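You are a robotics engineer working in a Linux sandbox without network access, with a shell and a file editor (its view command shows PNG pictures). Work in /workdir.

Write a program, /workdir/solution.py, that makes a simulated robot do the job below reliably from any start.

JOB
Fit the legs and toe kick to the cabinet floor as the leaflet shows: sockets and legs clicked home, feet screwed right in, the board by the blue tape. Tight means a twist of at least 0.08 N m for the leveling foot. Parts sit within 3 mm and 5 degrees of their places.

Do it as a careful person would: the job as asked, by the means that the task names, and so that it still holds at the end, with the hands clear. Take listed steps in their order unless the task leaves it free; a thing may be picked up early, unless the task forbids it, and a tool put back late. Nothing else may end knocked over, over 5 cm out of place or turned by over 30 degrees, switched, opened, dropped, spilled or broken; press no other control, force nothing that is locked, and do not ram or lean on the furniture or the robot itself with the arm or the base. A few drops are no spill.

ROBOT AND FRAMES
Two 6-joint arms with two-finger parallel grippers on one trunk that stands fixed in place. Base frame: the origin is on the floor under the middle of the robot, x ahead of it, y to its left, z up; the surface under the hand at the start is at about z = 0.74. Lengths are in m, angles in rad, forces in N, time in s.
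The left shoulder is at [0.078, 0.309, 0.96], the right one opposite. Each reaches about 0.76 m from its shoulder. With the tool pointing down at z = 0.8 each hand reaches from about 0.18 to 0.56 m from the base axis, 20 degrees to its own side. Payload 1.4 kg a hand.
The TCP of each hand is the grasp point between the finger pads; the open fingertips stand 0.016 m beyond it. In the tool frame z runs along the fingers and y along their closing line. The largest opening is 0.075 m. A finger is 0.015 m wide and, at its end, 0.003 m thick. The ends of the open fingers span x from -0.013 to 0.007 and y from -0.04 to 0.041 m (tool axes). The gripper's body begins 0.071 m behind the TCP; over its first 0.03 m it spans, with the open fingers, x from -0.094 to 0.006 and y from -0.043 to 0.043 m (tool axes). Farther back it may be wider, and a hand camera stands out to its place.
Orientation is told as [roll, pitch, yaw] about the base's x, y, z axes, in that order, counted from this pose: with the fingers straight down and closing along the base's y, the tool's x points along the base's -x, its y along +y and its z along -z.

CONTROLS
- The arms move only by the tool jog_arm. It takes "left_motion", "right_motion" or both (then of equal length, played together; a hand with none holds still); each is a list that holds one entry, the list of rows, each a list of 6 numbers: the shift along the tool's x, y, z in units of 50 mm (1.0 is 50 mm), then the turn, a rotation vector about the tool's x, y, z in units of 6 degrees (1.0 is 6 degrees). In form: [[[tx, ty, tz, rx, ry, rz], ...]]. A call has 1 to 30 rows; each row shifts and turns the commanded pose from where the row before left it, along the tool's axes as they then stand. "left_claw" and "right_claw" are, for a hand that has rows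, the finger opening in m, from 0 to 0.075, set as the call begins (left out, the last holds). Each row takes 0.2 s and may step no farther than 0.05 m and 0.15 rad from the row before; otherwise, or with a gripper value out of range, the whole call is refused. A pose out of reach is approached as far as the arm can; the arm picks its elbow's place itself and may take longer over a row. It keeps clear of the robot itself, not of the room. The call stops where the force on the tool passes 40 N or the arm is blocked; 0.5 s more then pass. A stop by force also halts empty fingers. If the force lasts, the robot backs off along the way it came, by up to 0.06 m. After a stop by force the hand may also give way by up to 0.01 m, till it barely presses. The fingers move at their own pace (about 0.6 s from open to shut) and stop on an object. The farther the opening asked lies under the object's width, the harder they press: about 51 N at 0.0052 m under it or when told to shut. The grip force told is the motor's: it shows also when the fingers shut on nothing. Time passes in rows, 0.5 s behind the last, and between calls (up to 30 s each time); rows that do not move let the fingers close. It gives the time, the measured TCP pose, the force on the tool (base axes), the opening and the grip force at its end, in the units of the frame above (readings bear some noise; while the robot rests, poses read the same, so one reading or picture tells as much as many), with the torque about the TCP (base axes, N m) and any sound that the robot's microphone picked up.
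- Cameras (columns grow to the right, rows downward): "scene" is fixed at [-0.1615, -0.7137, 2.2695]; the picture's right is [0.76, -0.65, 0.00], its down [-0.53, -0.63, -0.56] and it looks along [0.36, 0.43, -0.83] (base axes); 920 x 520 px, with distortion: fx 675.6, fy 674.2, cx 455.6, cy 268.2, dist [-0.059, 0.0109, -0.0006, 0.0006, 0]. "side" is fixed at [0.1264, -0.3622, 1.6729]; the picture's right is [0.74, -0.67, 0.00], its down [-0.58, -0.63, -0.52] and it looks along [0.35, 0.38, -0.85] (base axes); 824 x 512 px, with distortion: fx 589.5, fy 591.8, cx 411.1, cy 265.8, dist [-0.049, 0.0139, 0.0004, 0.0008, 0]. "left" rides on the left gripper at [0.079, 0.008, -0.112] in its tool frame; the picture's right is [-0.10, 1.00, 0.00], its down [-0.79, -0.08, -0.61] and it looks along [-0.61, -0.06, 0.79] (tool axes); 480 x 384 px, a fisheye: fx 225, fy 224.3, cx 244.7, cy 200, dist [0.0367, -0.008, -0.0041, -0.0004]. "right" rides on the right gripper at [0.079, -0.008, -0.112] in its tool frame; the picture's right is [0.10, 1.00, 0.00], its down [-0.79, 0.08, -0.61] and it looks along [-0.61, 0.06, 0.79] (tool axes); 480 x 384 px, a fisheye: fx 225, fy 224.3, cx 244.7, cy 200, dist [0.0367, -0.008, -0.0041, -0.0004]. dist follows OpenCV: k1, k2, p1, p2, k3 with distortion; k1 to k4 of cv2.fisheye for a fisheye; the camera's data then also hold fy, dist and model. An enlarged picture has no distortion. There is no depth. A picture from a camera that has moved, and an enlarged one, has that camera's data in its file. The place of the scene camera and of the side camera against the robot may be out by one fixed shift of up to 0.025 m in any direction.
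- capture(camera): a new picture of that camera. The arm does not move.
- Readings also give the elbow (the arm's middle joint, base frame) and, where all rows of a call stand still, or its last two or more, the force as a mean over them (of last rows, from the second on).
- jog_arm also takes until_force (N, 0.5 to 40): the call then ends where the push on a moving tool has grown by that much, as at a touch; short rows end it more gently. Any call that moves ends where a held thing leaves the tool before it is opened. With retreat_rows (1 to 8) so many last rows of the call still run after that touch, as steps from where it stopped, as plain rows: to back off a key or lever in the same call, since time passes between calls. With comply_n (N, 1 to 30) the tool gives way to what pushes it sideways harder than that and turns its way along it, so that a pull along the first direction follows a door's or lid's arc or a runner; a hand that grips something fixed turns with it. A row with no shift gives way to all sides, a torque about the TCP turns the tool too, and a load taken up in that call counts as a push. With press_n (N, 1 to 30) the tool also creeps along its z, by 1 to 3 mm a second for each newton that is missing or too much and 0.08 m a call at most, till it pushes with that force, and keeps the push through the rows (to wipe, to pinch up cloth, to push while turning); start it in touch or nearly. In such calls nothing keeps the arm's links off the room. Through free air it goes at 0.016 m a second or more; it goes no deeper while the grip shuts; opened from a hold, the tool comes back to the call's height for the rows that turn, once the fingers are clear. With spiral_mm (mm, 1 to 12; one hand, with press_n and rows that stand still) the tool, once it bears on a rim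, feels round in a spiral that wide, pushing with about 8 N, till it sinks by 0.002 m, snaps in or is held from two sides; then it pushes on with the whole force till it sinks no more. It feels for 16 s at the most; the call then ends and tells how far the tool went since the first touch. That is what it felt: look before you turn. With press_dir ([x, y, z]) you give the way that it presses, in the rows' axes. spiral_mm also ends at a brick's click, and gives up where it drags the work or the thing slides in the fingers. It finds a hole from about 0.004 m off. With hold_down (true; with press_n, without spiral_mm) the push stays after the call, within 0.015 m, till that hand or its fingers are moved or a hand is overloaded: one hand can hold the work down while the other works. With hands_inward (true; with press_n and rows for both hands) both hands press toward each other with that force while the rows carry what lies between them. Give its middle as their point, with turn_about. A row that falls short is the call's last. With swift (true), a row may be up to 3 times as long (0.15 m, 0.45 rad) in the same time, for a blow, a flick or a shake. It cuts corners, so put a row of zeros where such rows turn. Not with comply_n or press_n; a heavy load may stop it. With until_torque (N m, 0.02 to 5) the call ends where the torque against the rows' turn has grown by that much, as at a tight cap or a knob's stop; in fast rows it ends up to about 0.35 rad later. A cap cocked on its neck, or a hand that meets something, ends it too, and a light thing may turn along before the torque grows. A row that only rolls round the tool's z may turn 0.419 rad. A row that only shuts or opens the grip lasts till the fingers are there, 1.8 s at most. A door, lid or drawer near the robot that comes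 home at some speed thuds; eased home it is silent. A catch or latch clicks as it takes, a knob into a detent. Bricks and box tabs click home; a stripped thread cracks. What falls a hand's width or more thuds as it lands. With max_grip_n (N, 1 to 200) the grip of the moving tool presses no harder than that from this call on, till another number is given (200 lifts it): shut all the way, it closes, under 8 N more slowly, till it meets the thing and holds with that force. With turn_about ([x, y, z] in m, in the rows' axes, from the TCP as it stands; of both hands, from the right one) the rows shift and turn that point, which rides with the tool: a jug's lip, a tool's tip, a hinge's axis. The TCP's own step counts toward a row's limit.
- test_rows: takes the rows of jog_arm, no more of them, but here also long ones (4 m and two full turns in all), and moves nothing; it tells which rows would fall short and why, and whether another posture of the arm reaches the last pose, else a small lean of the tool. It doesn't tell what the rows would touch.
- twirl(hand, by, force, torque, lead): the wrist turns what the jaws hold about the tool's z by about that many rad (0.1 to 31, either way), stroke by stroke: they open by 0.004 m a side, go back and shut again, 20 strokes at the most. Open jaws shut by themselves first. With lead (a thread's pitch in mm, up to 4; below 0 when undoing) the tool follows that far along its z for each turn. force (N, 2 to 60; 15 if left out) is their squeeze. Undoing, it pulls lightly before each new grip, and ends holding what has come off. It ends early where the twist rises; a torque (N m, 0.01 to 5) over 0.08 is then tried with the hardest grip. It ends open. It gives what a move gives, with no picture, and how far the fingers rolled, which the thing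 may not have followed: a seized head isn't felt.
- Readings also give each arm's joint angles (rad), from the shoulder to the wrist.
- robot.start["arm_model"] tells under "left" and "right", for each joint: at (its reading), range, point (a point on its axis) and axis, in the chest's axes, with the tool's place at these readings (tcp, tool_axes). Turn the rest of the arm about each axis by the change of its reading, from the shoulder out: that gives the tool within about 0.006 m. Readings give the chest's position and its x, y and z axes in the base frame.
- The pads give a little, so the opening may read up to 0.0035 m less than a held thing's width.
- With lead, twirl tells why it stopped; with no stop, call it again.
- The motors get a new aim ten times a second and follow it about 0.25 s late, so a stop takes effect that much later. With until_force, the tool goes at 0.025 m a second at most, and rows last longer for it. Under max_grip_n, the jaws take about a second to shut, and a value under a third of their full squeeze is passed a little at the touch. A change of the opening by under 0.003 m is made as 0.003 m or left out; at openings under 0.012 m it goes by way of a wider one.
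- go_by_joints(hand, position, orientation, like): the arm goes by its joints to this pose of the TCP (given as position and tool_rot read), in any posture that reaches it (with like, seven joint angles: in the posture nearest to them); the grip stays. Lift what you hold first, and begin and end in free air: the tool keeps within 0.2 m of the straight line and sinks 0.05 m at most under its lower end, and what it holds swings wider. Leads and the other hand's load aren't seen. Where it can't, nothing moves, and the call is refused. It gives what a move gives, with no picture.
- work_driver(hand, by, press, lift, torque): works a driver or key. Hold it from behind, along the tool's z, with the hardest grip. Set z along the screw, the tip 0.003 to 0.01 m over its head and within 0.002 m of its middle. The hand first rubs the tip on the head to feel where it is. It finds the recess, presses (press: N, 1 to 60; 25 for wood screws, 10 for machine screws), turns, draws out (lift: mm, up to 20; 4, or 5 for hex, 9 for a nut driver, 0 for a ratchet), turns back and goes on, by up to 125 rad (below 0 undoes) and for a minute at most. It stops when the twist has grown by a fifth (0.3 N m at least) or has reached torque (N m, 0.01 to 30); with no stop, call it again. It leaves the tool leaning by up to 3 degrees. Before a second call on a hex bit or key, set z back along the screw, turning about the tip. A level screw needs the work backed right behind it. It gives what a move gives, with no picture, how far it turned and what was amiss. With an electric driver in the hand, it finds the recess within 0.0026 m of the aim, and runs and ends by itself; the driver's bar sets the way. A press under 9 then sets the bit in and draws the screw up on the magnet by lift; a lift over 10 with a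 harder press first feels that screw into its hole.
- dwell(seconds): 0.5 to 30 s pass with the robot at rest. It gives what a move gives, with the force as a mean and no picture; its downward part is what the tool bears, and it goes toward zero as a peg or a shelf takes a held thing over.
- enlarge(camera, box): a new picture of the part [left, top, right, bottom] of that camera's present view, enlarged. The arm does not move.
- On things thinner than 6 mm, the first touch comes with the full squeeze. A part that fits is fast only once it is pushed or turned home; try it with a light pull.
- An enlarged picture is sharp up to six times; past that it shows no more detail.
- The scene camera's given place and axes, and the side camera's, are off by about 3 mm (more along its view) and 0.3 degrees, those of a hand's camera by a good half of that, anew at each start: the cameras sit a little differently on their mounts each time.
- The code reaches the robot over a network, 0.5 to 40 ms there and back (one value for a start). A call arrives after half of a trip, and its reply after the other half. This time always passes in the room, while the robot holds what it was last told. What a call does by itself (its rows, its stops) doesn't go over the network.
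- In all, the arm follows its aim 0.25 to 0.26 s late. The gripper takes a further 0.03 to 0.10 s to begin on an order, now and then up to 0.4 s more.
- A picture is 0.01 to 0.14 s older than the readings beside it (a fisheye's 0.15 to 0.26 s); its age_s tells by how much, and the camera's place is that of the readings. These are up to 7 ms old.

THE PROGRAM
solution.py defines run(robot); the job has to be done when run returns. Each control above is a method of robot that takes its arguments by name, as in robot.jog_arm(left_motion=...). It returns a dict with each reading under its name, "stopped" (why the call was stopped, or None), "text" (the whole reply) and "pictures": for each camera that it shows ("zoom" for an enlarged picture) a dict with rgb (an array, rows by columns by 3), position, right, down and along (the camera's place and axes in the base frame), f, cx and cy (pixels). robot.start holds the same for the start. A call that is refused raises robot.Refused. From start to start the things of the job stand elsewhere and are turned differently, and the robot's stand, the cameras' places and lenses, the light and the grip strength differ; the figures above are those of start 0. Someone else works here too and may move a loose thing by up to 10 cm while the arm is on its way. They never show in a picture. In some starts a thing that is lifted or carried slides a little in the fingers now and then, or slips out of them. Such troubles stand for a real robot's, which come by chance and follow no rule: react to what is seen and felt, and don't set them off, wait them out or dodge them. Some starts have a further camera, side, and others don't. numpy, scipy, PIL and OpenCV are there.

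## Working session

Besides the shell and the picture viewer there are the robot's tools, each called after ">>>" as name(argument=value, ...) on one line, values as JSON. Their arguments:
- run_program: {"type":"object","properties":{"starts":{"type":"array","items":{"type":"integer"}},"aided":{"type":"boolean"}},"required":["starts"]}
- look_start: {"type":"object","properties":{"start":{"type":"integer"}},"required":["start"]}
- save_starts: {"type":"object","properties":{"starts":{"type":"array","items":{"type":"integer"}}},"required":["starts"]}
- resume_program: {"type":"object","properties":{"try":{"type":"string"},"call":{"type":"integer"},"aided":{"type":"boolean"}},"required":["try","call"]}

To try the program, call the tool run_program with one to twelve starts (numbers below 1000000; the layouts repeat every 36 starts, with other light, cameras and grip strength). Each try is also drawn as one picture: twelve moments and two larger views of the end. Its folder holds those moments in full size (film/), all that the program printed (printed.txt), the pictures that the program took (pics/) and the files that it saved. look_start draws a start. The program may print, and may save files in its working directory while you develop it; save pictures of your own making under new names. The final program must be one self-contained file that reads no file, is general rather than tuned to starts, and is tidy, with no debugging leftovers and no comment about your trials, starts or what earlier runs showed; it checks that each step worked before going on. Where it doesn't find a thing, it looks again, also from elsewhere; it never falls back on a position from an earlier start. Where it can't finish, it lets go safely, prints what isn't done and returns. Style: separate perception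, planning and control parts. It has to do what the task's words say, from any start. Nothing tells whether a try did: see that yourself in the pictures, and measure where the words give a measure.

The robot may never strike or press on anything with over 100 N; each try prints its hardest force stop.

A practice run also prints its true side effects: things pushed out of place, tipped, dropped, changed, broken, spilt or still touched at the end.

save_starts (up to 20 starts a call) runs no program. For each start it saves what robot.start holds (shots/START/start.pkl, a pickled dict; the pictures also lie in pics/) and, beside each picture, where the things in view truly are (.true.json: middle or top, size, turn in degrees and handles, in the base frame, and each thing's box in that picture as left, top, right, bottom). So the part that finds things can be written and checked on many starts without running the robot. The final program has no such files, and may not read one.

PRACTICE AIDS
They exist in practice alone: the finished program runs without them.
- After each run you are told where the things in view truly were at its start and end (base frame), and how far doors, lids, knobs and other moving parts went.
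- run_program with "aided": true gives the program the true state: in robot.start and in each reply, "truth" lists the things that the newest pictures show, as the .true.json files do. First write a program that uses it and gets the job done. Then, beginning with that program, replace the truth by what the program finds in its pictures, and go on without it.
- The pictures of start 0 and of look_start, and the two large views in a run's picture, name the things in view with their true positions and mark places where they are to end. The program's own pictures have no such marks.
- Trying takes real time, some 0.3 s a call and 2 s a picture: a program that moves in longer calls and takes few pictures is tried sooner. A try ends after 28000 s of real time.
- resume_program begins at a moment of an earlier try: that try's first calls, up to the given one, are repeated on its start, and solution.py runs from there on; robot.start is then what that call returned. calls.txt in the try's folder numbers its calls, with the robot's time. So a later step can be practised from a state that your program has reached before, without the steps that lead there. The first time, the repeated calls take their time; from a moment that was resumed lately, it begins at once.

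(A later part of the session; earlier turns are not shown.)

View /workdir/v/a.png

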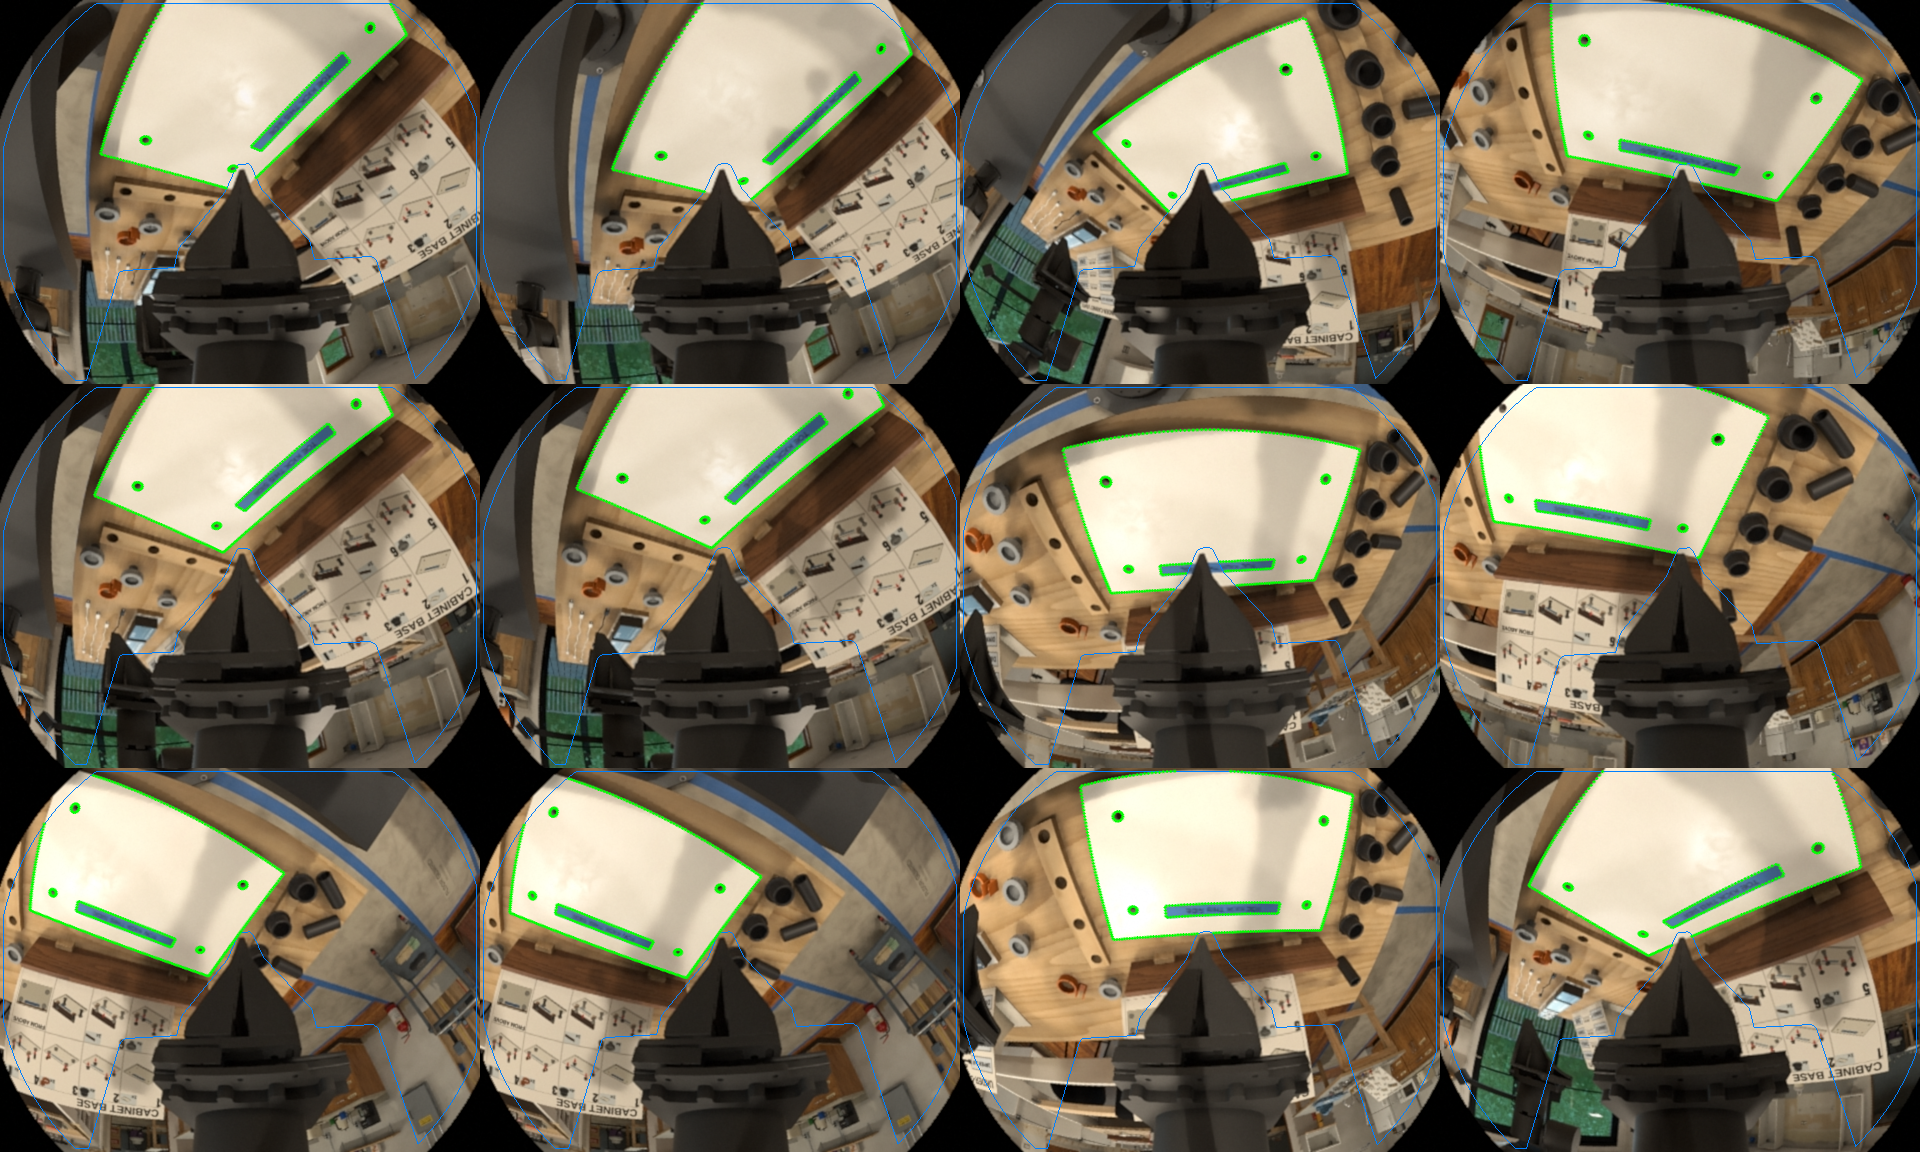

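```bash
cd /workdir && ls && wc -l src/*.py && cat mk.sh && cat src/a_base.py
```

```text
__pycache__
devcam.py
devexp.py
devkin.py
devlib.py
lib_truth.py
mk.sh
pics
runs
shots
show_truth.py
sol.py
solution.py
src
start0
t1.py
t2.py
t3.py
t4.py
t5.py
t6.py
t7.py
t8.py
t9.py
u1.py
v
  363 src/a_base.py
  242 src/b_see.py
  605 total
#!/bin/bash
cd /workdir; cat src/[a-e]_*.py > sol.py
"""Fit four sockets, two clips, four legs, four feet and the toe kick board to a cabinet floor.

The file has five parts: geometry and models, perception, planning, control, and the job itself.
Lengths are in metres and angles in radians; a pose is a 4 x 4 matrix in the base frame.
"""
import itertools
from dataclasses import dataclass

import cv2
import numpy as np
from scipy.ndimage import gaussian_filter1d
from scipy.optimize import least_squares
from scipy.spatial.transform import Rotation

# ======================================================================================
# Geometry and models
# ======================================================================================

MM = 0.001
DEG = np.pi / 180
UP = np.array([0.0, 0.0, 1.0])
TABLE_Z = 0.74
PANEL_Z = 0.758


class Setback(Exception):
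    """A step did not work out; it may be tried again."""


def unit(vectors):
    return vectors / (np.linalg.norm(vectors, axis=-1, keepdims=True) + 1e-12)


def wrap(angle):
    return (angle + np.pi) % (2 * np.pi) - np.pi


def shift(x=0.0, y=0.0, z=0.0):
    """Translation, or a stack of them."""
    offset = np.stack(np.broadcast_arrays(x, y, z), -1)
    poses = np.tile(np.eye(4), offset.shape[:-1] + (1, 1))
    poses[..., :3, 3] = offset
    return poses


def turn(axis, angle):
    """Rotation about the axis 'x', 'y' or 'z', or a stack of them."""
    i, j = {"x": (1, 2), "y": (2, 0), "z": (0, 1)}[axis]
    poses = np.tile(np.eye(4), np.shape(angle) + (1, 1))
    poses[..., i, i] = poses[..., j, j] = np.cos(angle)
    poses[..., j, i] = np.sin(angle)
    poses[..., i, j] = -np.sin(angle)
    return poses


FINGERS_DOWN = turn("y", np.pi)
inverse = np.linalg.inv


def apply(pose, points):
    return points @ np.swapaxes(pose[..., :3, :3], -1, -2) + (pose[:3, 3] if pose.ndim == 2 else pose[..., None, :3, 3])


def place_of(pose):
    return pose[..., :3, 3]


def yaw_of(pose):
    return np.arctan2(pose[1, 0], pose[0, 0])


def rotation_vector(matrix):
    return Rotation.from_matrix(matrix[..., :3, :3]).as_rotvec()


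def moved(pose, twist, pivot=None):
    """The pose turned by twist[3:] about the pivot (its own origin if none) and shifted by twist[:3]."""
    pivot = place_of(pose) if pivot is None else pivot
    motion = np.eye(4)
    motion[:3, :3] = Rotation.from_rotvec(twist[3:]).as_matrix()
    motion[:3, 3] = pivot + twist[:3] - motion[:3, :3] @ pivot
    return motion @ pose


def twist_between(start, end):
    """The twist for which moved(start, twist) is end."""
    return np.concatenate([place_of(end) - place_of(start), rotation_vector(end @ inverse(start))], -1)


def turn_between(start, end):
    """The shortest rotation vector that takes one direction to another."""
    axis = np.cross(start, end)
    return unit(axis) * np.arctan2(np.linalg.norm(axis), start @ end)


def level(pose, height):
    """The upright pose with the same place and heading, at the given height."""
    return shift(pose[0, 3], pose[1, 3], height) @ turn("z", yaw_of(pose))


class Solid:
    """A box, or the upright cylinder that fits into it; given in millimetres."""

    def __init__(self, x, y, z, round_=False):
        low, high = np.array([x, y, z], float).T * MM
        self.middle, self.half, self.round = (low + high) / 2, (high - low) / 2, round_

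    def distance(self, points):
        """Signed distance of points from the surface."""
        over = np.abs(points - self.middle)
        if self.round:
            over = [np.hypot(over[..., 0], over[..., 1]) - self.half[0], over[..., 2] - self.half[2]]
        else:
            over = [over[..., i] - self.half[i] for i in range(3)]
        return np.sqrt(sum(np.maximum(o, 0) ** 2 for o in over)) + np.minimum(np.maximum.reduce(over), 0)

    def entry(self, eye, rays, shrink):
        """Multiple of each ray at which it enters the solid; infinite where it misses."""
        eye, half = eye - self.middle, self.half - shrink
        rays = np.where(np.abs(rays) < 1e-9, 1e-9, rays)
        near, far = (-np.sign(rays) * half - eye) / rays, (np.sign(rays) * half - eye) / rays
        if self.round:
            square, along = (rays[:, :2] ** 2).sum(1), rays[:, :2] @ eye[:2]
            root = along ** 2 - square * (eye[:2] @ eye[:2] - half[0] ** 2)
            reach = np.sign(root) * np.sqrt(np.abs(root))
            near[:, 0], far[:, 0] = (-along - reach) / square, (-along + reach) / square
        near, far = near.max(1), far.min(1)
        return np.where((near < far) & (far > 0), near, np.inf)

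    def corners(self):
        if self.round:
            ring = circle(self.half[0] / MM, 0, 24)[:, :3]
            return np.vstack([ring - self.half * UP, ring + self.half * UP]) + self.middle
        return self.middle + self.half * np.array(list(itertools.product((-1, 1), repeat=3)))

    def edges(self, spacing):
        """Points along the sharp edges, each with its tangent."""
        if self.round:
            radius = self.half[0] / MM
            return np.vstack([circle(radius, (self.middle[2] + side * self.half[2]) / MM, int(6.3 * radius / spacing))
                              for side in (-1, 1)])
        return np.vstack([line(a / MM, b / MM, spacing) for a, b in itertools.combinations(self.corners(), 2)
                          if np.count_nonzero(a - b) == 1 and np.linalg.norm(a - b) > 8 * MM])


def cylinder(radius, bottom, top):
    return Solid((-radius, radius), (-radius, radius), (bottom, top), round_=True)


def circle(radius, height, count, middle=(0, 0)):
    """Rows of point and tangent, anticlockwise round a level circle given in millimetres."""
    angle = (np.arange(count) + 0.5) * 2 * np.pi / count
    cos, sin = np.cos(angle), np.sin(angle)
    points = np.c_[middle[0] + radius * cos, middle[1] + radius * sin, np.full(count, height)]
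    return np.c_[points * MM, -sin, cos, np.zeros(count)]


def line(start, end, spacing):
    """Rows of point and tangent along a straight edge given in millimetres."""
    start, span = np.array(start, float), np.subtract(end, start)
    count = max(2, int(np.linalg.norm(span) / spacing))
    points = start + (np.arange(count)[:, None] + 0.5) / count * span
    return np.c_[points * MM, np.tile(unit(span), (count, 1))]


def rectangle(x, y, spacing):
    corners = [(x[0], y[0], 0), (x[1], y[0], 0), (x[1], y[1], 0), (x[0], y[1], 0)]
    return np.vstack([line(corners[i - 1], corners[i], spacing) for i in range(4)])


def reverse(edges):
    return edges * [1, 1, 1, -1, -1, -1]


class Shape:
    """A kind of thing: its solids, the edges that a camera sees on it and how it may come to rest.

    tint weighs the logarithms of red, green and blue so that the thing stands out from what is
    round it. A flat shape is seen by its marks alone, which have the thing on their left.
    """

    def __init__(self, name, solids, tint=(0, 0, 0), marks=(), spacing=3.0, flat=False, tilts=(0,), width=0.0):
        self.name, self.solids, self.flat = name, solids, flat
        self.tint, self.tilts, self.width = np.array(tint, np.float32), np.array(tilts) * DEG, width * MM
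        self.spacing = spacing
        self.edges = np.vstack(list(marks) + ([] if flat else [solid.edges(spacing) for solid in solids]))
        self.corners = np.vstack([solid.corners() for solid in solids])
        self.middle = (self.corners.min(0) + self.corners.max(0)) / 2
        self.radius = np.linalg.norm(self.corners - self.middle, axis=1).max()
        self.round = all(solid.round for solid in solids)
        if solids[0].round:
            self.middle = self.middle * UP

    def distance(self, points):
        return np.minimum.reduce([solid.distance(points) for solid in self.solids])

    def entry(self, eye, rays, shrink=0.0):
        return np.minimum.reduce([solid.entry(eye, rays, shrink) for solid in self.solids])

    def resting(self, spot, support, tilt=0.0, yaw=0.0):
        """The pose in which it rests on a level support, with its middle over the spot."""
        pose = turn("z", yaw) @ turn("y", tilt)
        return shift(*(spot[:2] - apply(pose, self.middle)[:2]), support - apply(pose, self.corners)[:, 2].min()) @ pose


# Holes in the panel's frame: x along its length, y toward the blue tape, z up from its top face.
HOLES = {"left tape-side": (-155, 78), "right tape-side": (155, 78), "left plain": (-155, -78), "right plain": (155, -78)}
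CLIP_HOLES = [name for name, (_, y) in HOLES.items() if y > 0]
DARK = (-0.4, -0.4, -0.4)

PANEL = Shape("cabinet floor", [Solid((-205, 205), (-135, 135), (-18, 0))], (0.6, 0, 1.4), flat=True, marks=[
    rectangle((-205, 205), (-135, 135), 5), reverse(rectangle((-100, 100), (75, 97), 5)),
    *[reverse(circle(7.2, 0, 14, hole)) for hole in HOLES.values()]])
SOCKET = Shape("socket", [cylinder(20.8, 18, 43), cylinder(27, 13, 18), cylinder(7, 1, 13)], DARK,
               [circle(16.5, 43, 30)], tilts=(0, 32, 103, 180), width=41.3)
LEG = Shape("leg", [cylinder(16, 0, 80)], DARK, [circle(11.5, 0, 20), circle(11.5, 80, 20)], tilts=(0, 90), width=30.5)
FOOT = Shape("foot", [cylinder(25.2, 24, 38), cylinder(11, 0, 24)], (-3, -1.5, 3), [circle(15, 38, 30)],
             tilts=(0, 60, 180), width=50)
CLIP = Shape("clip", [cylinder(25.5, 0, 18), Solid((-13, 13), (27, 31), (0, 27)), Solid((-13, 13), (44.5, 48.5), (0, 27)),
                      Solid((-13, 13), (27, 48.5), (0, 4))], (4, -4, 0), [circle(21.5, 18, 40)], width=50)
BOARD = Shape("board", [Solid((-205, 205), (-6, 6), (0, 88))], (1, -2.6, 0), spacing=6, width=11)
LEAFLET = Shape("leaflet", [Solid((-240, 240), (55, 250), (0, 100)), Solid((-240, 240), (90, 250), (0, 320))], spacing=99)
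RACK = Shape("rack", [Solid((-19, 19), (-175, 175), (0, 15))], spacing=99)
ROBOT_BEAM = Shape("robot", [Solid((-100, 155), (-420, 420), (770, 865)), Solid((-100, 40), (-60, 60), (770, 1600))], spacing=999)

# Height of each part's origin over the panel when it is home, and how deep it goes into what takes it.
HOME_HEIGHT = {SOCKET: -13 * MM, CLIP: 5 * MM, LEG: 5 * MM, FOOT: 61 * MM, BOARD: 9 * MM}
DEPTH = {SOCKET: 13 * MM, CLIP: 25 * MM, LEG: 25 * MM, FOOT: 24 * MM, BOARD: 26 * MM}
CHANNEL = 37.8 * MM  # from the middle of a clip's ring to the middle of its channel
THREAD_LENGTH, THREAD_PITCH = 9 * MM, 3 * MM


@dataclass(eq=False)
class Thing:
    shape: Shape
    pose: np.ndarray

    @property
    def middle(self):
        return apply(self.pose, self.shape.middle)


class World:
    """What the robot believes to be where."""

    def __init__(self):
        self.panel = None
        self.loose = []
        self.fitted = {}  # (shape, hole) -> Thing; the board has no hole
        self.fixtures = [Thing(ROBOT_BEAM, np.eye(4))]

    def things(self, without=()):
        every = self.fixtures + self.loose + list(self.fitted.values()) + ([self.panel] if self.panel else [])
        return [thing for thing in every if thing not in without]

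    def home(self, shape, hole, panel_pose=None):
        """The pose in which a part is to end."""
        x, y = np.array(HOLES[hole]) * MM if hole else (0.0, HOLES[CLIP_HOLES[0]][1] * MM + CHANNEL)
        return (self.panel.pose if panel_pose is None else panel_pose) @ shift(x, y, HOME_HEIGHT[shape])

    def move_panel(self, pose):
        pose = level(pose, PANEL_Z)
        for thing in self.fitted.values():
            thing.pose = pose @ inverse(self.panel.pose) @ thing.pose
        self.panel.pose = pose

    def support(self, spot):
        """Height of the surface under a spot."""
        local = apply(inverse(self.panel.pose), np.r_[spot[:2], PANEL_Z])
        return PANEL_Z if PANEL.distance(local) < 1e-6 else TABLE_Z


# The hand in its tool frame, in millimetres: a finger's outline as x, z and thickness, and the body.
FINGER = np.array([(-6, 16, 3), (7, 16, 3), (7, -10, 8), (-28, -10, 8), (-50, -35, 19), (7, -50, 26), (-70, -47, 26),
                   (-95, -55, 26), (-95, -72, 26), (7, -72, 26)]) * MM
HAND_BODY = Solid((-95, 9), (-50, 50), (-125, -66))
FINGER_BALLS = np.array([(-4.5, 14.5, 1.5), (5.5, 14.5, 1.5), (4.5, 5, 2.5), (-12, 5, 2.5), (3.5, -7, 3.5), (-21, -7, 3.5),
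                         (1, -20, 6), (-14, -20, 6), (-29, -20, 6), (-3, -36, 10), (-21, -36, 10), (-38, -36, 10),
                         (-5, -55, 12), (-27, -55, 12), (-50, -55, 12), (-70, -58, 11), (-87, -62, 8)]) * MM
BODY_BALLS = np.array([(x, y, -78, 14) for x in (-6, -31, -56, -81) for y in (-31, 0, 31)] + [
    (-44, 0, -110, 34), (-44, 0, -140, 34), (-44, 0, -170, 42), (-84, 0, -101, 16), (10, 0, -126, 12), (35, 0, -126, 12),
    (60, 0, -126, 12), (88, 4, -123, 16), (88, -4, -123, 16)]) * MM
WIDEST = 0.075


def hand_balls(opening):
    """Rows of x, y, z and radius that fill out the hand."""
    x, z, radius = FINGER_BALLS.T
    return np.vstack([np.c_[x, side * (opening / 2 + radius), z, radius] for side in (-1, 1)] + [BODY_BALLS])


class Linkage:
    """An arm's geometry, and how its true joints and camera differ from those that are read."""

    SHOULDER_Z, SHOULDER_OUT, UPPER, LOWER, BEND, WRIST = 0.96, 0.02, 0.264, 0.25224, 0.24017, 0.0741
    TOOL = np.array([0.0439, 0.0, 0.1663])
    LOW = np.array([-2.583, -1.536, BEND, -1.536, 0.035, -2.059])
    HIGH = np.array([3.019, 2.059, 3.054, 1.536, 3.107, 2.059])
    # Expected size of the errors: joint zeros, sag of two joints, the base's place, the camera's mount.
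    ERROR_SIZE = np.r_[np.array([1, 1, 1, 3.5, 3.5, 3.5, 0.6, 0.6]) * DEG, [3 * MM] * 3, [1.7 * MM] * 3, [0.17 * DEG] * 3]

    def __init__(self, side):
        self.sense = {"left": -1, "right": 1}[side]
        self.base = np.array([0.06, -0.3 * self.sense, self.SHOULDER_Z])
        self.errors = np.zeros(len(self.ERROR_SIZE))

    def joint_places(self, joints):
        """Elbow, wrist, and the joint that carries the hand."""
        yaw, upper, elbow, wrist = np.moveaxis(joints, -1, 0)[:4]
        slope = np.stack([upper, upper + elbow - self.BEND, upper + elbow + wrist], -1)
        lengths = np.array([self.UPPER, self.LOWER, self.WRIST])
        out, up = self.SHOULDER_OUT + np.cumsum(lengths * np.sin(slope), -1), np.cumsum(lengths * np.cos(slope), -1)
        yaw = self.sense * yaw[..., None]
        return self.base + np.stack([out * np.cos(yaw), out * np.sin(yaw), up], -1)

    def forward(self, joints):
        yaw, upper, elbow, wrist, swing, roll = np.moveaxis(joints, -1, 0)
        pose = (turn("z", self.sense * yaw) @ turn("y", upper + elbow + wrist - np.pi)
                @ turn("x", self.sense * (np.pi / 2 - swing)) @ turn("z", -self.sense * roll) @ FINGERS_DOWN)
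        pose[..., :3, 3] = self.joint_places(joints)[..., 2, :] + pose[..., :3, :3] @ self.TOOL
        return pose

    def backward(self, pose):
        """Joint angles for a tool pose; past its reach the elbow's angle goes below its range."""
        centre = place_of(pose) - pose[..., :3, :3] @ self.TOOL - self.base
        yaw = np.arctan2(centre[..., 1], centre[..., 0])
        local = turn("z", -yaw) @ pose @ FINGERS_DOWN
        slope = np.arctan2(local[..., 0, 2], local[..., 2, 2]) + np.pi
        out = np.hypot(centre[..., 0], centre[..., 1]) - self.SHOULDER_OUT - self.WRIST * np.sin(slope)
        up = centre[..., 2] - self.WRIST * np.cos(slope)
        cosine = (out ** 2 + up ** 2 - self.UPPER ** 2 - self.LOWER ** 2) / (2 * self.UPPER * self.LOWER)
        bend = np.arccos(np.clip(cosine, -1, 1)) - np.maximum(cosine - 1, 0)
        upper = np.arctan2(out, up) - np.arctan2(self.LOWER * np.sin(bend), self.UPPER + self.LOWER * np.cos(bend))
        swing = np.pi / 2 + self.sense * np.arcsin(np.clip(local[..., 1, 2], -1, 1))
        roll = -self.sense * np.arctan2(local[..., 1, 0], local[..., 1, 1])
        return np.stack([self.sense * yaw, upper, bend + self.BEND, slope - upper - bend - self.BEND, swing, roll], -1)

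    def jacobian(self, joints):
        """Columns of the tool's twist for a unit turn of each joint."""
        return twist_between(self.forward(joints), self.forward(joints + 1e-5 * np.eye(6))).T / 1e-5

    def joint_error(self, joints):
        error = np.zeros(joints.shape) + self.errors[:6]
        forearm = np.sin(joints[..., 1] + joints[..., 2] - self.BEND)
        error[..., 1] += self.errors[6] * (np.sin(joints[..., 1]) + 0.6 * forearm)
        error[..., 2] += self.errors[7] * forearm
        return error

    def true_pose(self, joints):
        """Where the tool is when the joints read so."""
        return shift(*self.errors[8:11]) @ self.forward(joints + self.joint_error(joints))

    def read_joints(self, pose):
        """What the joints read when the tool is truly there."""
        joints = self.backward(shift(*-self.errors[8:11]) @ pose)
        return joints - self.joint_error(joints)

    def camera_pose(self, joints, mount):
        return self.true_pose(joints) @ moved(mount, self.errors[11:])

    def slack(self, joints):
        """How far the nearest joint is from the end of its range."""
        return np.minimum(joints - self.LOW, self.HIGH - joints).min(-1)
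```

```bash
cd /workdir && cat src/b_see.py && cat u1.py && cat lib_truth.py
```

```text
# ======================================================================================
# Perception
# ======================================================================================


class View:
    """A picture from a hand camera, with the arm's joints and opening when it was taken."""

    def __init__(self, picture, linkage, joints, mount, opening):
        self.linkage, self.joints, self.mount = linkage, joints, mount
        self.rgb = np.asarray(picture["rgb"], np.float32)
        self.log = np.log(self.rgb + 10)
        self.focal = np.array([picture["f"], picture.get("fy") or picture["f"]])
        self.centre = np.array([picture["cx"], picture["cy"]])
        self.fisheye = picture["dist"] if picture.get("model") == "fisheye" else None
        self.size = np.array(self.rgb.shape[1::-1])
        self.update_pose()
        self.open = self._open_pixels(opening)

    def update_pose(self):
        self.pose = self.linkage.camera_pose(self.joints, self.mount)
        self.eye = place_of(self.pose)

    def _bent(self, angle):
        return angle * np.polyval([*self.fisheye[::-1], 1.0], angle ** 2)

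    def _pixels(self, local):
        if self.fisheye is None:
            return self.centre + self.focal * local[..., :2] / np.maximum(local[..., 2:], 1e-3)
        off_axis = np.hypot(local[..., 0], local[..., 1]) + 1e-12
        angle = np.minimum(np.arctan2(off_axis, local[..., 2]), 1.5)
        return self.centre + self.focal * local[..., :2] * (self._bent(angle) / off_axis)[..., None]

    def project(self, points):
        return self._pixels((points - self.eye) @ self.pose[:3, :3])

    def on_plane(self, pixels, height):
        """Where the rays of these pixels meet a level plane."""
        flat = (np.asarray(pixels, float) - self.centre) / self.focal
        if self.fisheye is not None:
            angles = np.linspace(0, 1.5, 150)
            flat = unit(flat) * np.tan(np.interp(np.linalg.norm(flat, axis=-1, keepdims=True), self._bent(angles), angles))
        rays = np.concatenate([flat, np.ones_like(flat[..., :1])], -1) @ self.pose[:3, :3].T
        return self.eye + rays * (height - self.eye[2]) / np.minimum(rays[..., 2:], -1e-3)

    def scale(self, point):
        """Pixels per metre at a point."""
        return self.focal[0] / np.linalg.norm(point - self.eye)

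    def fill(self, mask, pixels, value):
        hull = cv2.convexHull(np.clip(pixels, -4000, 4000).round().astype(np.int32))
        cv2.fillConvexPoly(mask, hull, value)

    def _open_pixels(self, opening):
        """Mask of the pixels that show neither the robot's hand nor the rim of the lens."""
        mask = np.zeros(self.rgb.shape[:2], np.uint8)
        mask[3:-3, 3:-3] = 1
        if self.fisheye is not None:
            mask &= cv2.circle(np.zeros_like(mask), tuple(int(c) for c in self.centre), int(1.1 * self.focal[0]), 1, -1)
        bodies = [HAND_BODY.corners()]
        for side, outline in itertools.product((-1, 1), (FINGER[:4], FINGER[2:6], FINGER[4:])):
            x, z, thickness = outline.T
            bodies.append(np.vstack([np.c_[x, side * (opening / 2 + out), z] for out in (0 * x, thickness)]))
        for corners in bodies:
            padded = (corners[:, None] + 1.7 * MM * np.vstack([np.eye(3), -np.eye(3)])).reshape(-1, 3)
            spans = (corners[:, None] + corners[None]).reshape(-1, 3) / 2
            self.fill(mask, self._pixels(apply(inverse(self.mount), np.vstack([padded, spans]))), 0)
        return mask.astype(np.float32)

    def shows(self, points):
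        return sample(self.open, self.project(points)) > 0.5

    def cover(self, mask, thing, value):
        for solid in thing.shape.solids:
            self.fill(mask, self.project(apply(thing.pose, solid.corners())), value)


def sample(image, pixels):
    """Image values at an array of pixel places; zero outside the image."""
    grid = pixels.reshape(-1, pixels.shape[-2] if pixels.ndim > 1 else 1, 2).astype(np.float32)
    if grid.size == 0:
        return np.zeros(pixels.shape[:-1] + image.shape[2:])
    return cv2.remap(image, grid, None, cv2.INTER_LINEAR).reshape(pixels.shape[:-1] + image.shape[2:])


class Outline:
    """The edges of a shape that a view should show, and how they move in it when the shape moves."""

    def __init__(self, view, shape, pose, others=()):
        eye = apply(inverse(pose), view.eye)
        edges = np.vstack([shape.edges] + [self._flanks(solid, eye, shape.spacing) for solid in shape.solids if solid.round])
        rays = edges[:, :3] - eye
        seen = np.ones(len(edges), bool) if shape.flat else shape.entry(eye, rays, 0.3 * MM) > 1
        seen &= np.linalg.norm(np.cross(edges[:, 3:], unit(rays)), axis=1) > 0.2
        self.expected = np.count_nonzero(seen)
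        points = apply(pose, edges[:, :3])
        seen &= view.shows(points)
        for thing in others:
            into = inverse(thing.pose)
            if seen.any() and self._in_line(view, thing, points[seen]):
                other_eye = apply(into, view.eye)
                seen &= thing.shape.entry(other_eye, apply(into, points) - other_eye, -1 * MM) > 0.985
        edges, rays = edges[seen], rays[seen]
        across = np.cross(edges[:, 3:], UP) if shape.flat else unit(np.cross(edges[:, 3:], rays))
        if shape.flat:
            self.border = np.ones(len(edges), bool)
        else:
            ahead, behind = (np.isfinite(shape.entry(eye, rays + side * 1.2 * MM * across)) for side in (1, -1))
            self.border = ahead != behind
            across[ahead & ~behind] *= -1
        self.view, self.shape = view, shape
        self.points, self.tangents, self.across = edges[:, :3], edges[:, 3:], across
        self.move_to(pose)

    @staticmethod
    def _flanks(solid, eye, spacing):
        """The two lines along which the sight grazes a cylinder."""
        radius, (bottom, top) = solid.half[0] / MM, (solid.middle[2] + np.array([-1, 1]) * solid.half[2]) / MM
        spread = np.arccos(min(1.0, solid.half[0] / (np.hypot(*eye[:2]) + 1e-9)))
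        feet = [radius * np.array([np.cos(a), np.sin(a)]) for a in np.arctan2(eye[1], eye[0]) + np.array([-spread, spread])]
        return np.vstack([line((*foot, bottom), (*foot, top), spacing) for foot in feet])[:None if spread > 0.2 else 0]

    @staticmethod
    def _in_line(view, thing, points):
        rays, toward = unit(points - view.eye), thing.middle - view.eye
        return np.linalg.norm(np.cross(rays, toward), axis=1).min() < 1.3 * thing.shape.radius

    def move_to(self, pose):
        """Project the edges anew; flow tells how their pixels follow a twist about the shape's middle."""
        points, rotation = apply(pose, self.points), pose[:3, :3]
        self.pixels = self.view.project(points)
        slope = np.stack([self.view.project(points + 1e-5 * axis) - self.pixels for axis in np.eye(3)], -1) / 1e-5
        tangents = unit(np.einsum("nij,nj->ni", slope, self.tangents @ rotation.T))
        self.normals = tangents[:, ::-1] * [1, -1]
        self.normals *= np.sign(np.einsum("ni,nij,nj->n", self.normals, slope, self.across @ rotation.T))[:, None]
        levers = points - apply(pose, self.shape.middle)
        self.flow = np.concatenate([slope, np.cross(levers[:, None], slope)], -1)
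        self.normal_flow = np.einsum("ni,nij->nj", self.normals, self.flow)


@dataclass
class Sighting:
    pose: np.ndarray
    covariance: np.ndarray
    match: float  # share of the border in view that lies on an edge of the right colours
    in_view: float  # share of the edges that nothing hides

    def good(self, match=0.55, in_view=0.25):
        return self.match >= match and self.in_view >= in_view


def doubt(millimetres, degrees, frame=np.eye(4)):
    """Covariance of a twist from its standard deviations along and about a frame's axes."""
    axes = np.kron(np.eye(2), frame[:3, :3])
    sizes = np.r_[np.broadcast_to(millimetres, 3) * MM, np.broadcast_to(degrees, 3) * DEG]
    return axes @ np.diag(sizes ** 2) @ axes.T


def search(view, shape, pose, covariance, others=(), rounds=7, count=500):
    """Coarse pose: draw poses round the guess and close in on those whose border has the most contrast."""
    outline = Outline(view, shape, pose, others)
    if np.count_nonzero(outline.border) < 10:
        return pose, 0.0
    random = np.random.default_rng(0)
    tinted = view.log @ shape.tint
    scale = view.scale(apply(pose, shape.middle))
    information, spread, total, best = inverse(covariance), 2.0 * covariance, np.zeros(6), 0.0
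    for _ in range(rounds):
        used = np.flatnonzero(outline.border)
        used = used[::1 + len(used) // 160]
        twists = random.standard_normal((count, 6)) @ np.linalg.cholesky(spread).T
        twists[0] = 0
        reach = np.clip(0.7 * np.sqrt(np.mean((twists @ outline.normal_flow[used].T) ** 2)), 1.5, max(2.0, 1.6 * shape.spacing * MM * scale * (3 if shape.flat else 1)))
        image = cv2.blur(tinted, (2 * int(0.7 * reach) + 1,) * 2)
        pixels = outline.pixels[used] + (twists @ outline.flow[used].reshape(-1, 6).T).reshape(count, -1, 2)
        inner, outer = pixels - reach * outline.normals[used], pixels + reach * outline.normals[used]
        contrast = np.tanh(1.3 * (sample(image, inner) - sample(image, outer)))
        scores = (contrast * sample(view.open, inner) * sample(view.open, outer)).mean(1)
        order = np.argsort(0.004 * np.einsum("ni,ij,nj->n", twists + total, information, twists + total) - scores)
        elite = twists[order[:count // 16]]
        step, best = elite[:len(elite) // 3].mean(0), scores[order[0]]
        spread = 1.3 * (elite - step).T @ (elite - step) / len(elite) + 0.04 * spread
        pose, total = moved(pose, step, apply(pose, shape.middle)), total + step
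        outline.move_to(pose)
    return pose, float(best)


def find_edges(view, outline, reach):
    """Offset along each normal to the best edge within reach, and how clear that edge is."""
    steps = np.arange(-reach - 3, reach + 3.01, 0.5)
    colours = sample(view.rgb, outline.pixels[:, None] + steps[:, None] * outline.normals[:, None]) + 10
    light = colours ** 1.6
    slope = np.linalg.norm(gaussian_filter1d(light, 1.6, axis=1, order=1), axis=2)
    change = gaussian_filter1d(np.log(colours), 1.6, axis=1, order=1) * 5
    contrast = np.where(outline.border[:, None], -change @ outline.shape.tint, 1.2 * np.linalg.norm(change, axis=2))
    peaks = np.zeros(slope.shape, bool)
    peaks[:, 1:-1] = (slope[:, 1:-1] >= slope[:, :-2]) & (slope[:, 1:-1] > slope[:, 2:])
    merit = peaks * (np.abs(steps) <= reach) * np.clip(contrast, 0, 0.8) * (1 - 0.5 * (steps / reach) ** 2)
    rows, best = np.arange(len(merit)), np.clip(merit.argmax(1), 1, len(steps) - 2)
    before, at, after = (slope[rows, best + k] for k in (-1, 0, 1))
    offsets = steps[best] + 0.25 * np.clip((before - after) / np.minimum(before - 2 * at + after, -1e-6), -1, 1)
    return offsets, np.clip((merit[rows, best] - 0.08) / 0.2, 0, 1)


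def refine(view, shape, pose, guess, covariance, others=()):
    """Exact pose: fit the shape's edges to those of the picture, starting near them."""
    information = inverse(covariance)
    grain = max(0.6, 0.35 * MM * view.scale(apply(pose, shape.middle)))
    centred = shift(*shape.middle)
    for width in (4.0, 2.5, 1.6, 1.0, 1.0):
        outline = Outline(view, shape, pose, others)
        if np.count_nonzero(outline.border) < 10:
            return Sighting(guess, covariance, 0.0, 0.0)
        offsets, clear = find_edges(view, outline, round(2 * width * grain) + 1)
        flow, strayed, twist = outline.normal_flow, twist_between(guess @ centred, pose @ centred), np.zeros(6)
        for _ in range(4):
            misses = offsets - flow @ twist
            weights = clear * np.where(outline.border, 1, 0.6) / (1 + (misses / (width * grain)) ** 2) ** 2 / grain ** 2
            normal = flow.T @ (flow * weights[:, None]) + information
            twist = np.linalg.solve(normal, flow.T @ (weights * offsets) - information @ strayed)
        pose = moved(pose, twist, apply(pose, shape.middle))
    hits = (np.abs(offsets - flow @ twist) < 1.6 * grain) & (clear > 0.4)
    return Sighting(pose, inverse(normal), float(hits[outline.border].mean()), len(hits) / outline.expected)


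def locate(view, shape, guess, covariance, others=()):
    """Where a thing is that should be near the guess."""
    starts = [search(view, shape, guess, covariance, others)[0], guess]
    sightings = [refine(view, shape, starts[0], guess, covariance, others)]
    if sightings[0].match < 0.85:
        starts[0] = search(view, shape, guess, 2 * covariance, others, rounds=9, count=1200)[0]
        sightings += [refine(view, shape, start, guess, covariance, others) for start in starts]
    return max(sightings, key=lambda sighting: sighting.match * min(sighting.in_view, 0.5) ** 0.3)


def camera_doubt(view, point, millimetres, degrees):
    """Covariance of a thing's seeming twist about a point, when the camera's own pose is in doubt."""
    lever = np.eye(6)
    lever[:3, 3:] = np.cross(np.eye(3), point - view.eye).T
    return lever @ doubt(millimetres, degrees) @ lever.T
from sol import *
import pickle,time
from lib_truth import *
np.set_printoptions(precision=4,suppress=True,linewidth=200)
def tool_pose(r,h):
    T=np.eye(4);T[:3,:3]=Rotation.from_euler('xyz',r[h+'_tool_rot']).as_matrix();T=T@FINGERS_DOWN;T[:3,3]=r[h+'_position'];return T
def cam_pose(p):
    T=np.eye(4);T[:3,:3]=Rotation.from_matrix(np.c_[p['right'],p['down'],p['along']]).as_matrix();T[:3,3]=p['position'];return T
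def mkview(p,r,h,L=None):
    L=L or Linkage(h);T=tool_pose(r,h);return View(p,L,L.backward(T),inverse(T)@cam_pose(p),r[h+'_width'])
def draw(v,items,k=1):
    im=cv2.resize(v.rgb[:,:,::-1].astype(np.uint8),None,fx=k,fy=k,interpolation=cv2.INTER_CUBIC)
    cs,_=cv2.findContours(cv2.resize((v.open>0).astype(np.uint8),None,fx=k,fy=k,interpolation=cv2.INTER_NEAREST),cv2.RETR_LIST,cv2.CHAIN_APPROX_NONE);cv2.drawContours(im,cs,-1,(255,128,0),1)
    for sh,T,oth in items:
        o=Outline(v,sh,T,oth)
        for u,b in zip(o.pixels,o.border): cv2.circle(im,tuple((((u+.5)*k-.5)*16).astype(int).tolist()),14,(0,255,0) if b else (0,255,255),-1,cv2.LINE_AA,4)
    return im
def sheet(ims,n,name):
    h=max(i.shape[0] for i in ims);w=max(i.shape[1] for i in ims)
    ims=[cv2.copyMakeBorder(i,0,h-i.shape[0],0,w-i.shape[1],0) for i in ims];ims+=[ims[0]*0]*(-len(ims)%n)
    cv2.imwrite('/workdir/v/'+name+'.png',np.vstack([np.hstack(ims[i:i+n]) for i in range(0,len(ims),n)]))
def tpanel(s):
    f=[t for t in truth(s) if t['name']=='cabinet floor'][0];return shift(*f['centre'][:2],PANEL_Z)@turn('z',f['yaw']*DEG)
if __name__=='__main__':
    L=pickle.load(open('runs/007_start4/log.pkl','rb'));ims=[]
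    for h,pc,Rc,r,p in L:
        v=mkview(p,r,h);g=tpanel(4);t=time.time()
        s=locate(v,PANEL,g,camera_doubt(v,place_of(g),15,3.5));tw=twist_between(g,s.pose)
        print(h,'%.2f %.2f'%(s.match,s.in_view),(tw[:3]/MM).round(1),(tw[3:]/DEG).round(1),(np.sqrt(np.diag(s.covariance))/np.r_[[MM]*3,[DEG]*3]).round(2),'%.2fs'%(time.time()-t),(v.joints-np.array(r[h+'_joint angles'])[[0,1,3,4,5,6]]).round(3).__abs__().max())
        ims.append(draw(v,[(PANEL,s.pose,())]))
    sheet(ims[::3][:12],4,'a')
import json,pickle
def truth(s):
    th={}
    for c in ['scene','side','left','right']:
        try: t=json.load(open(f'shots/{s}/pics/000_{c}.true.json'))['things']
        except Exception: continue
        for x in t: th[(x['name'],tuple(x['centre']))]=x
    return [th[k] for k in sorted(th)]
def start(s): return pickle.load(open(f'shots/{s}/start.pkl','rb'))
```

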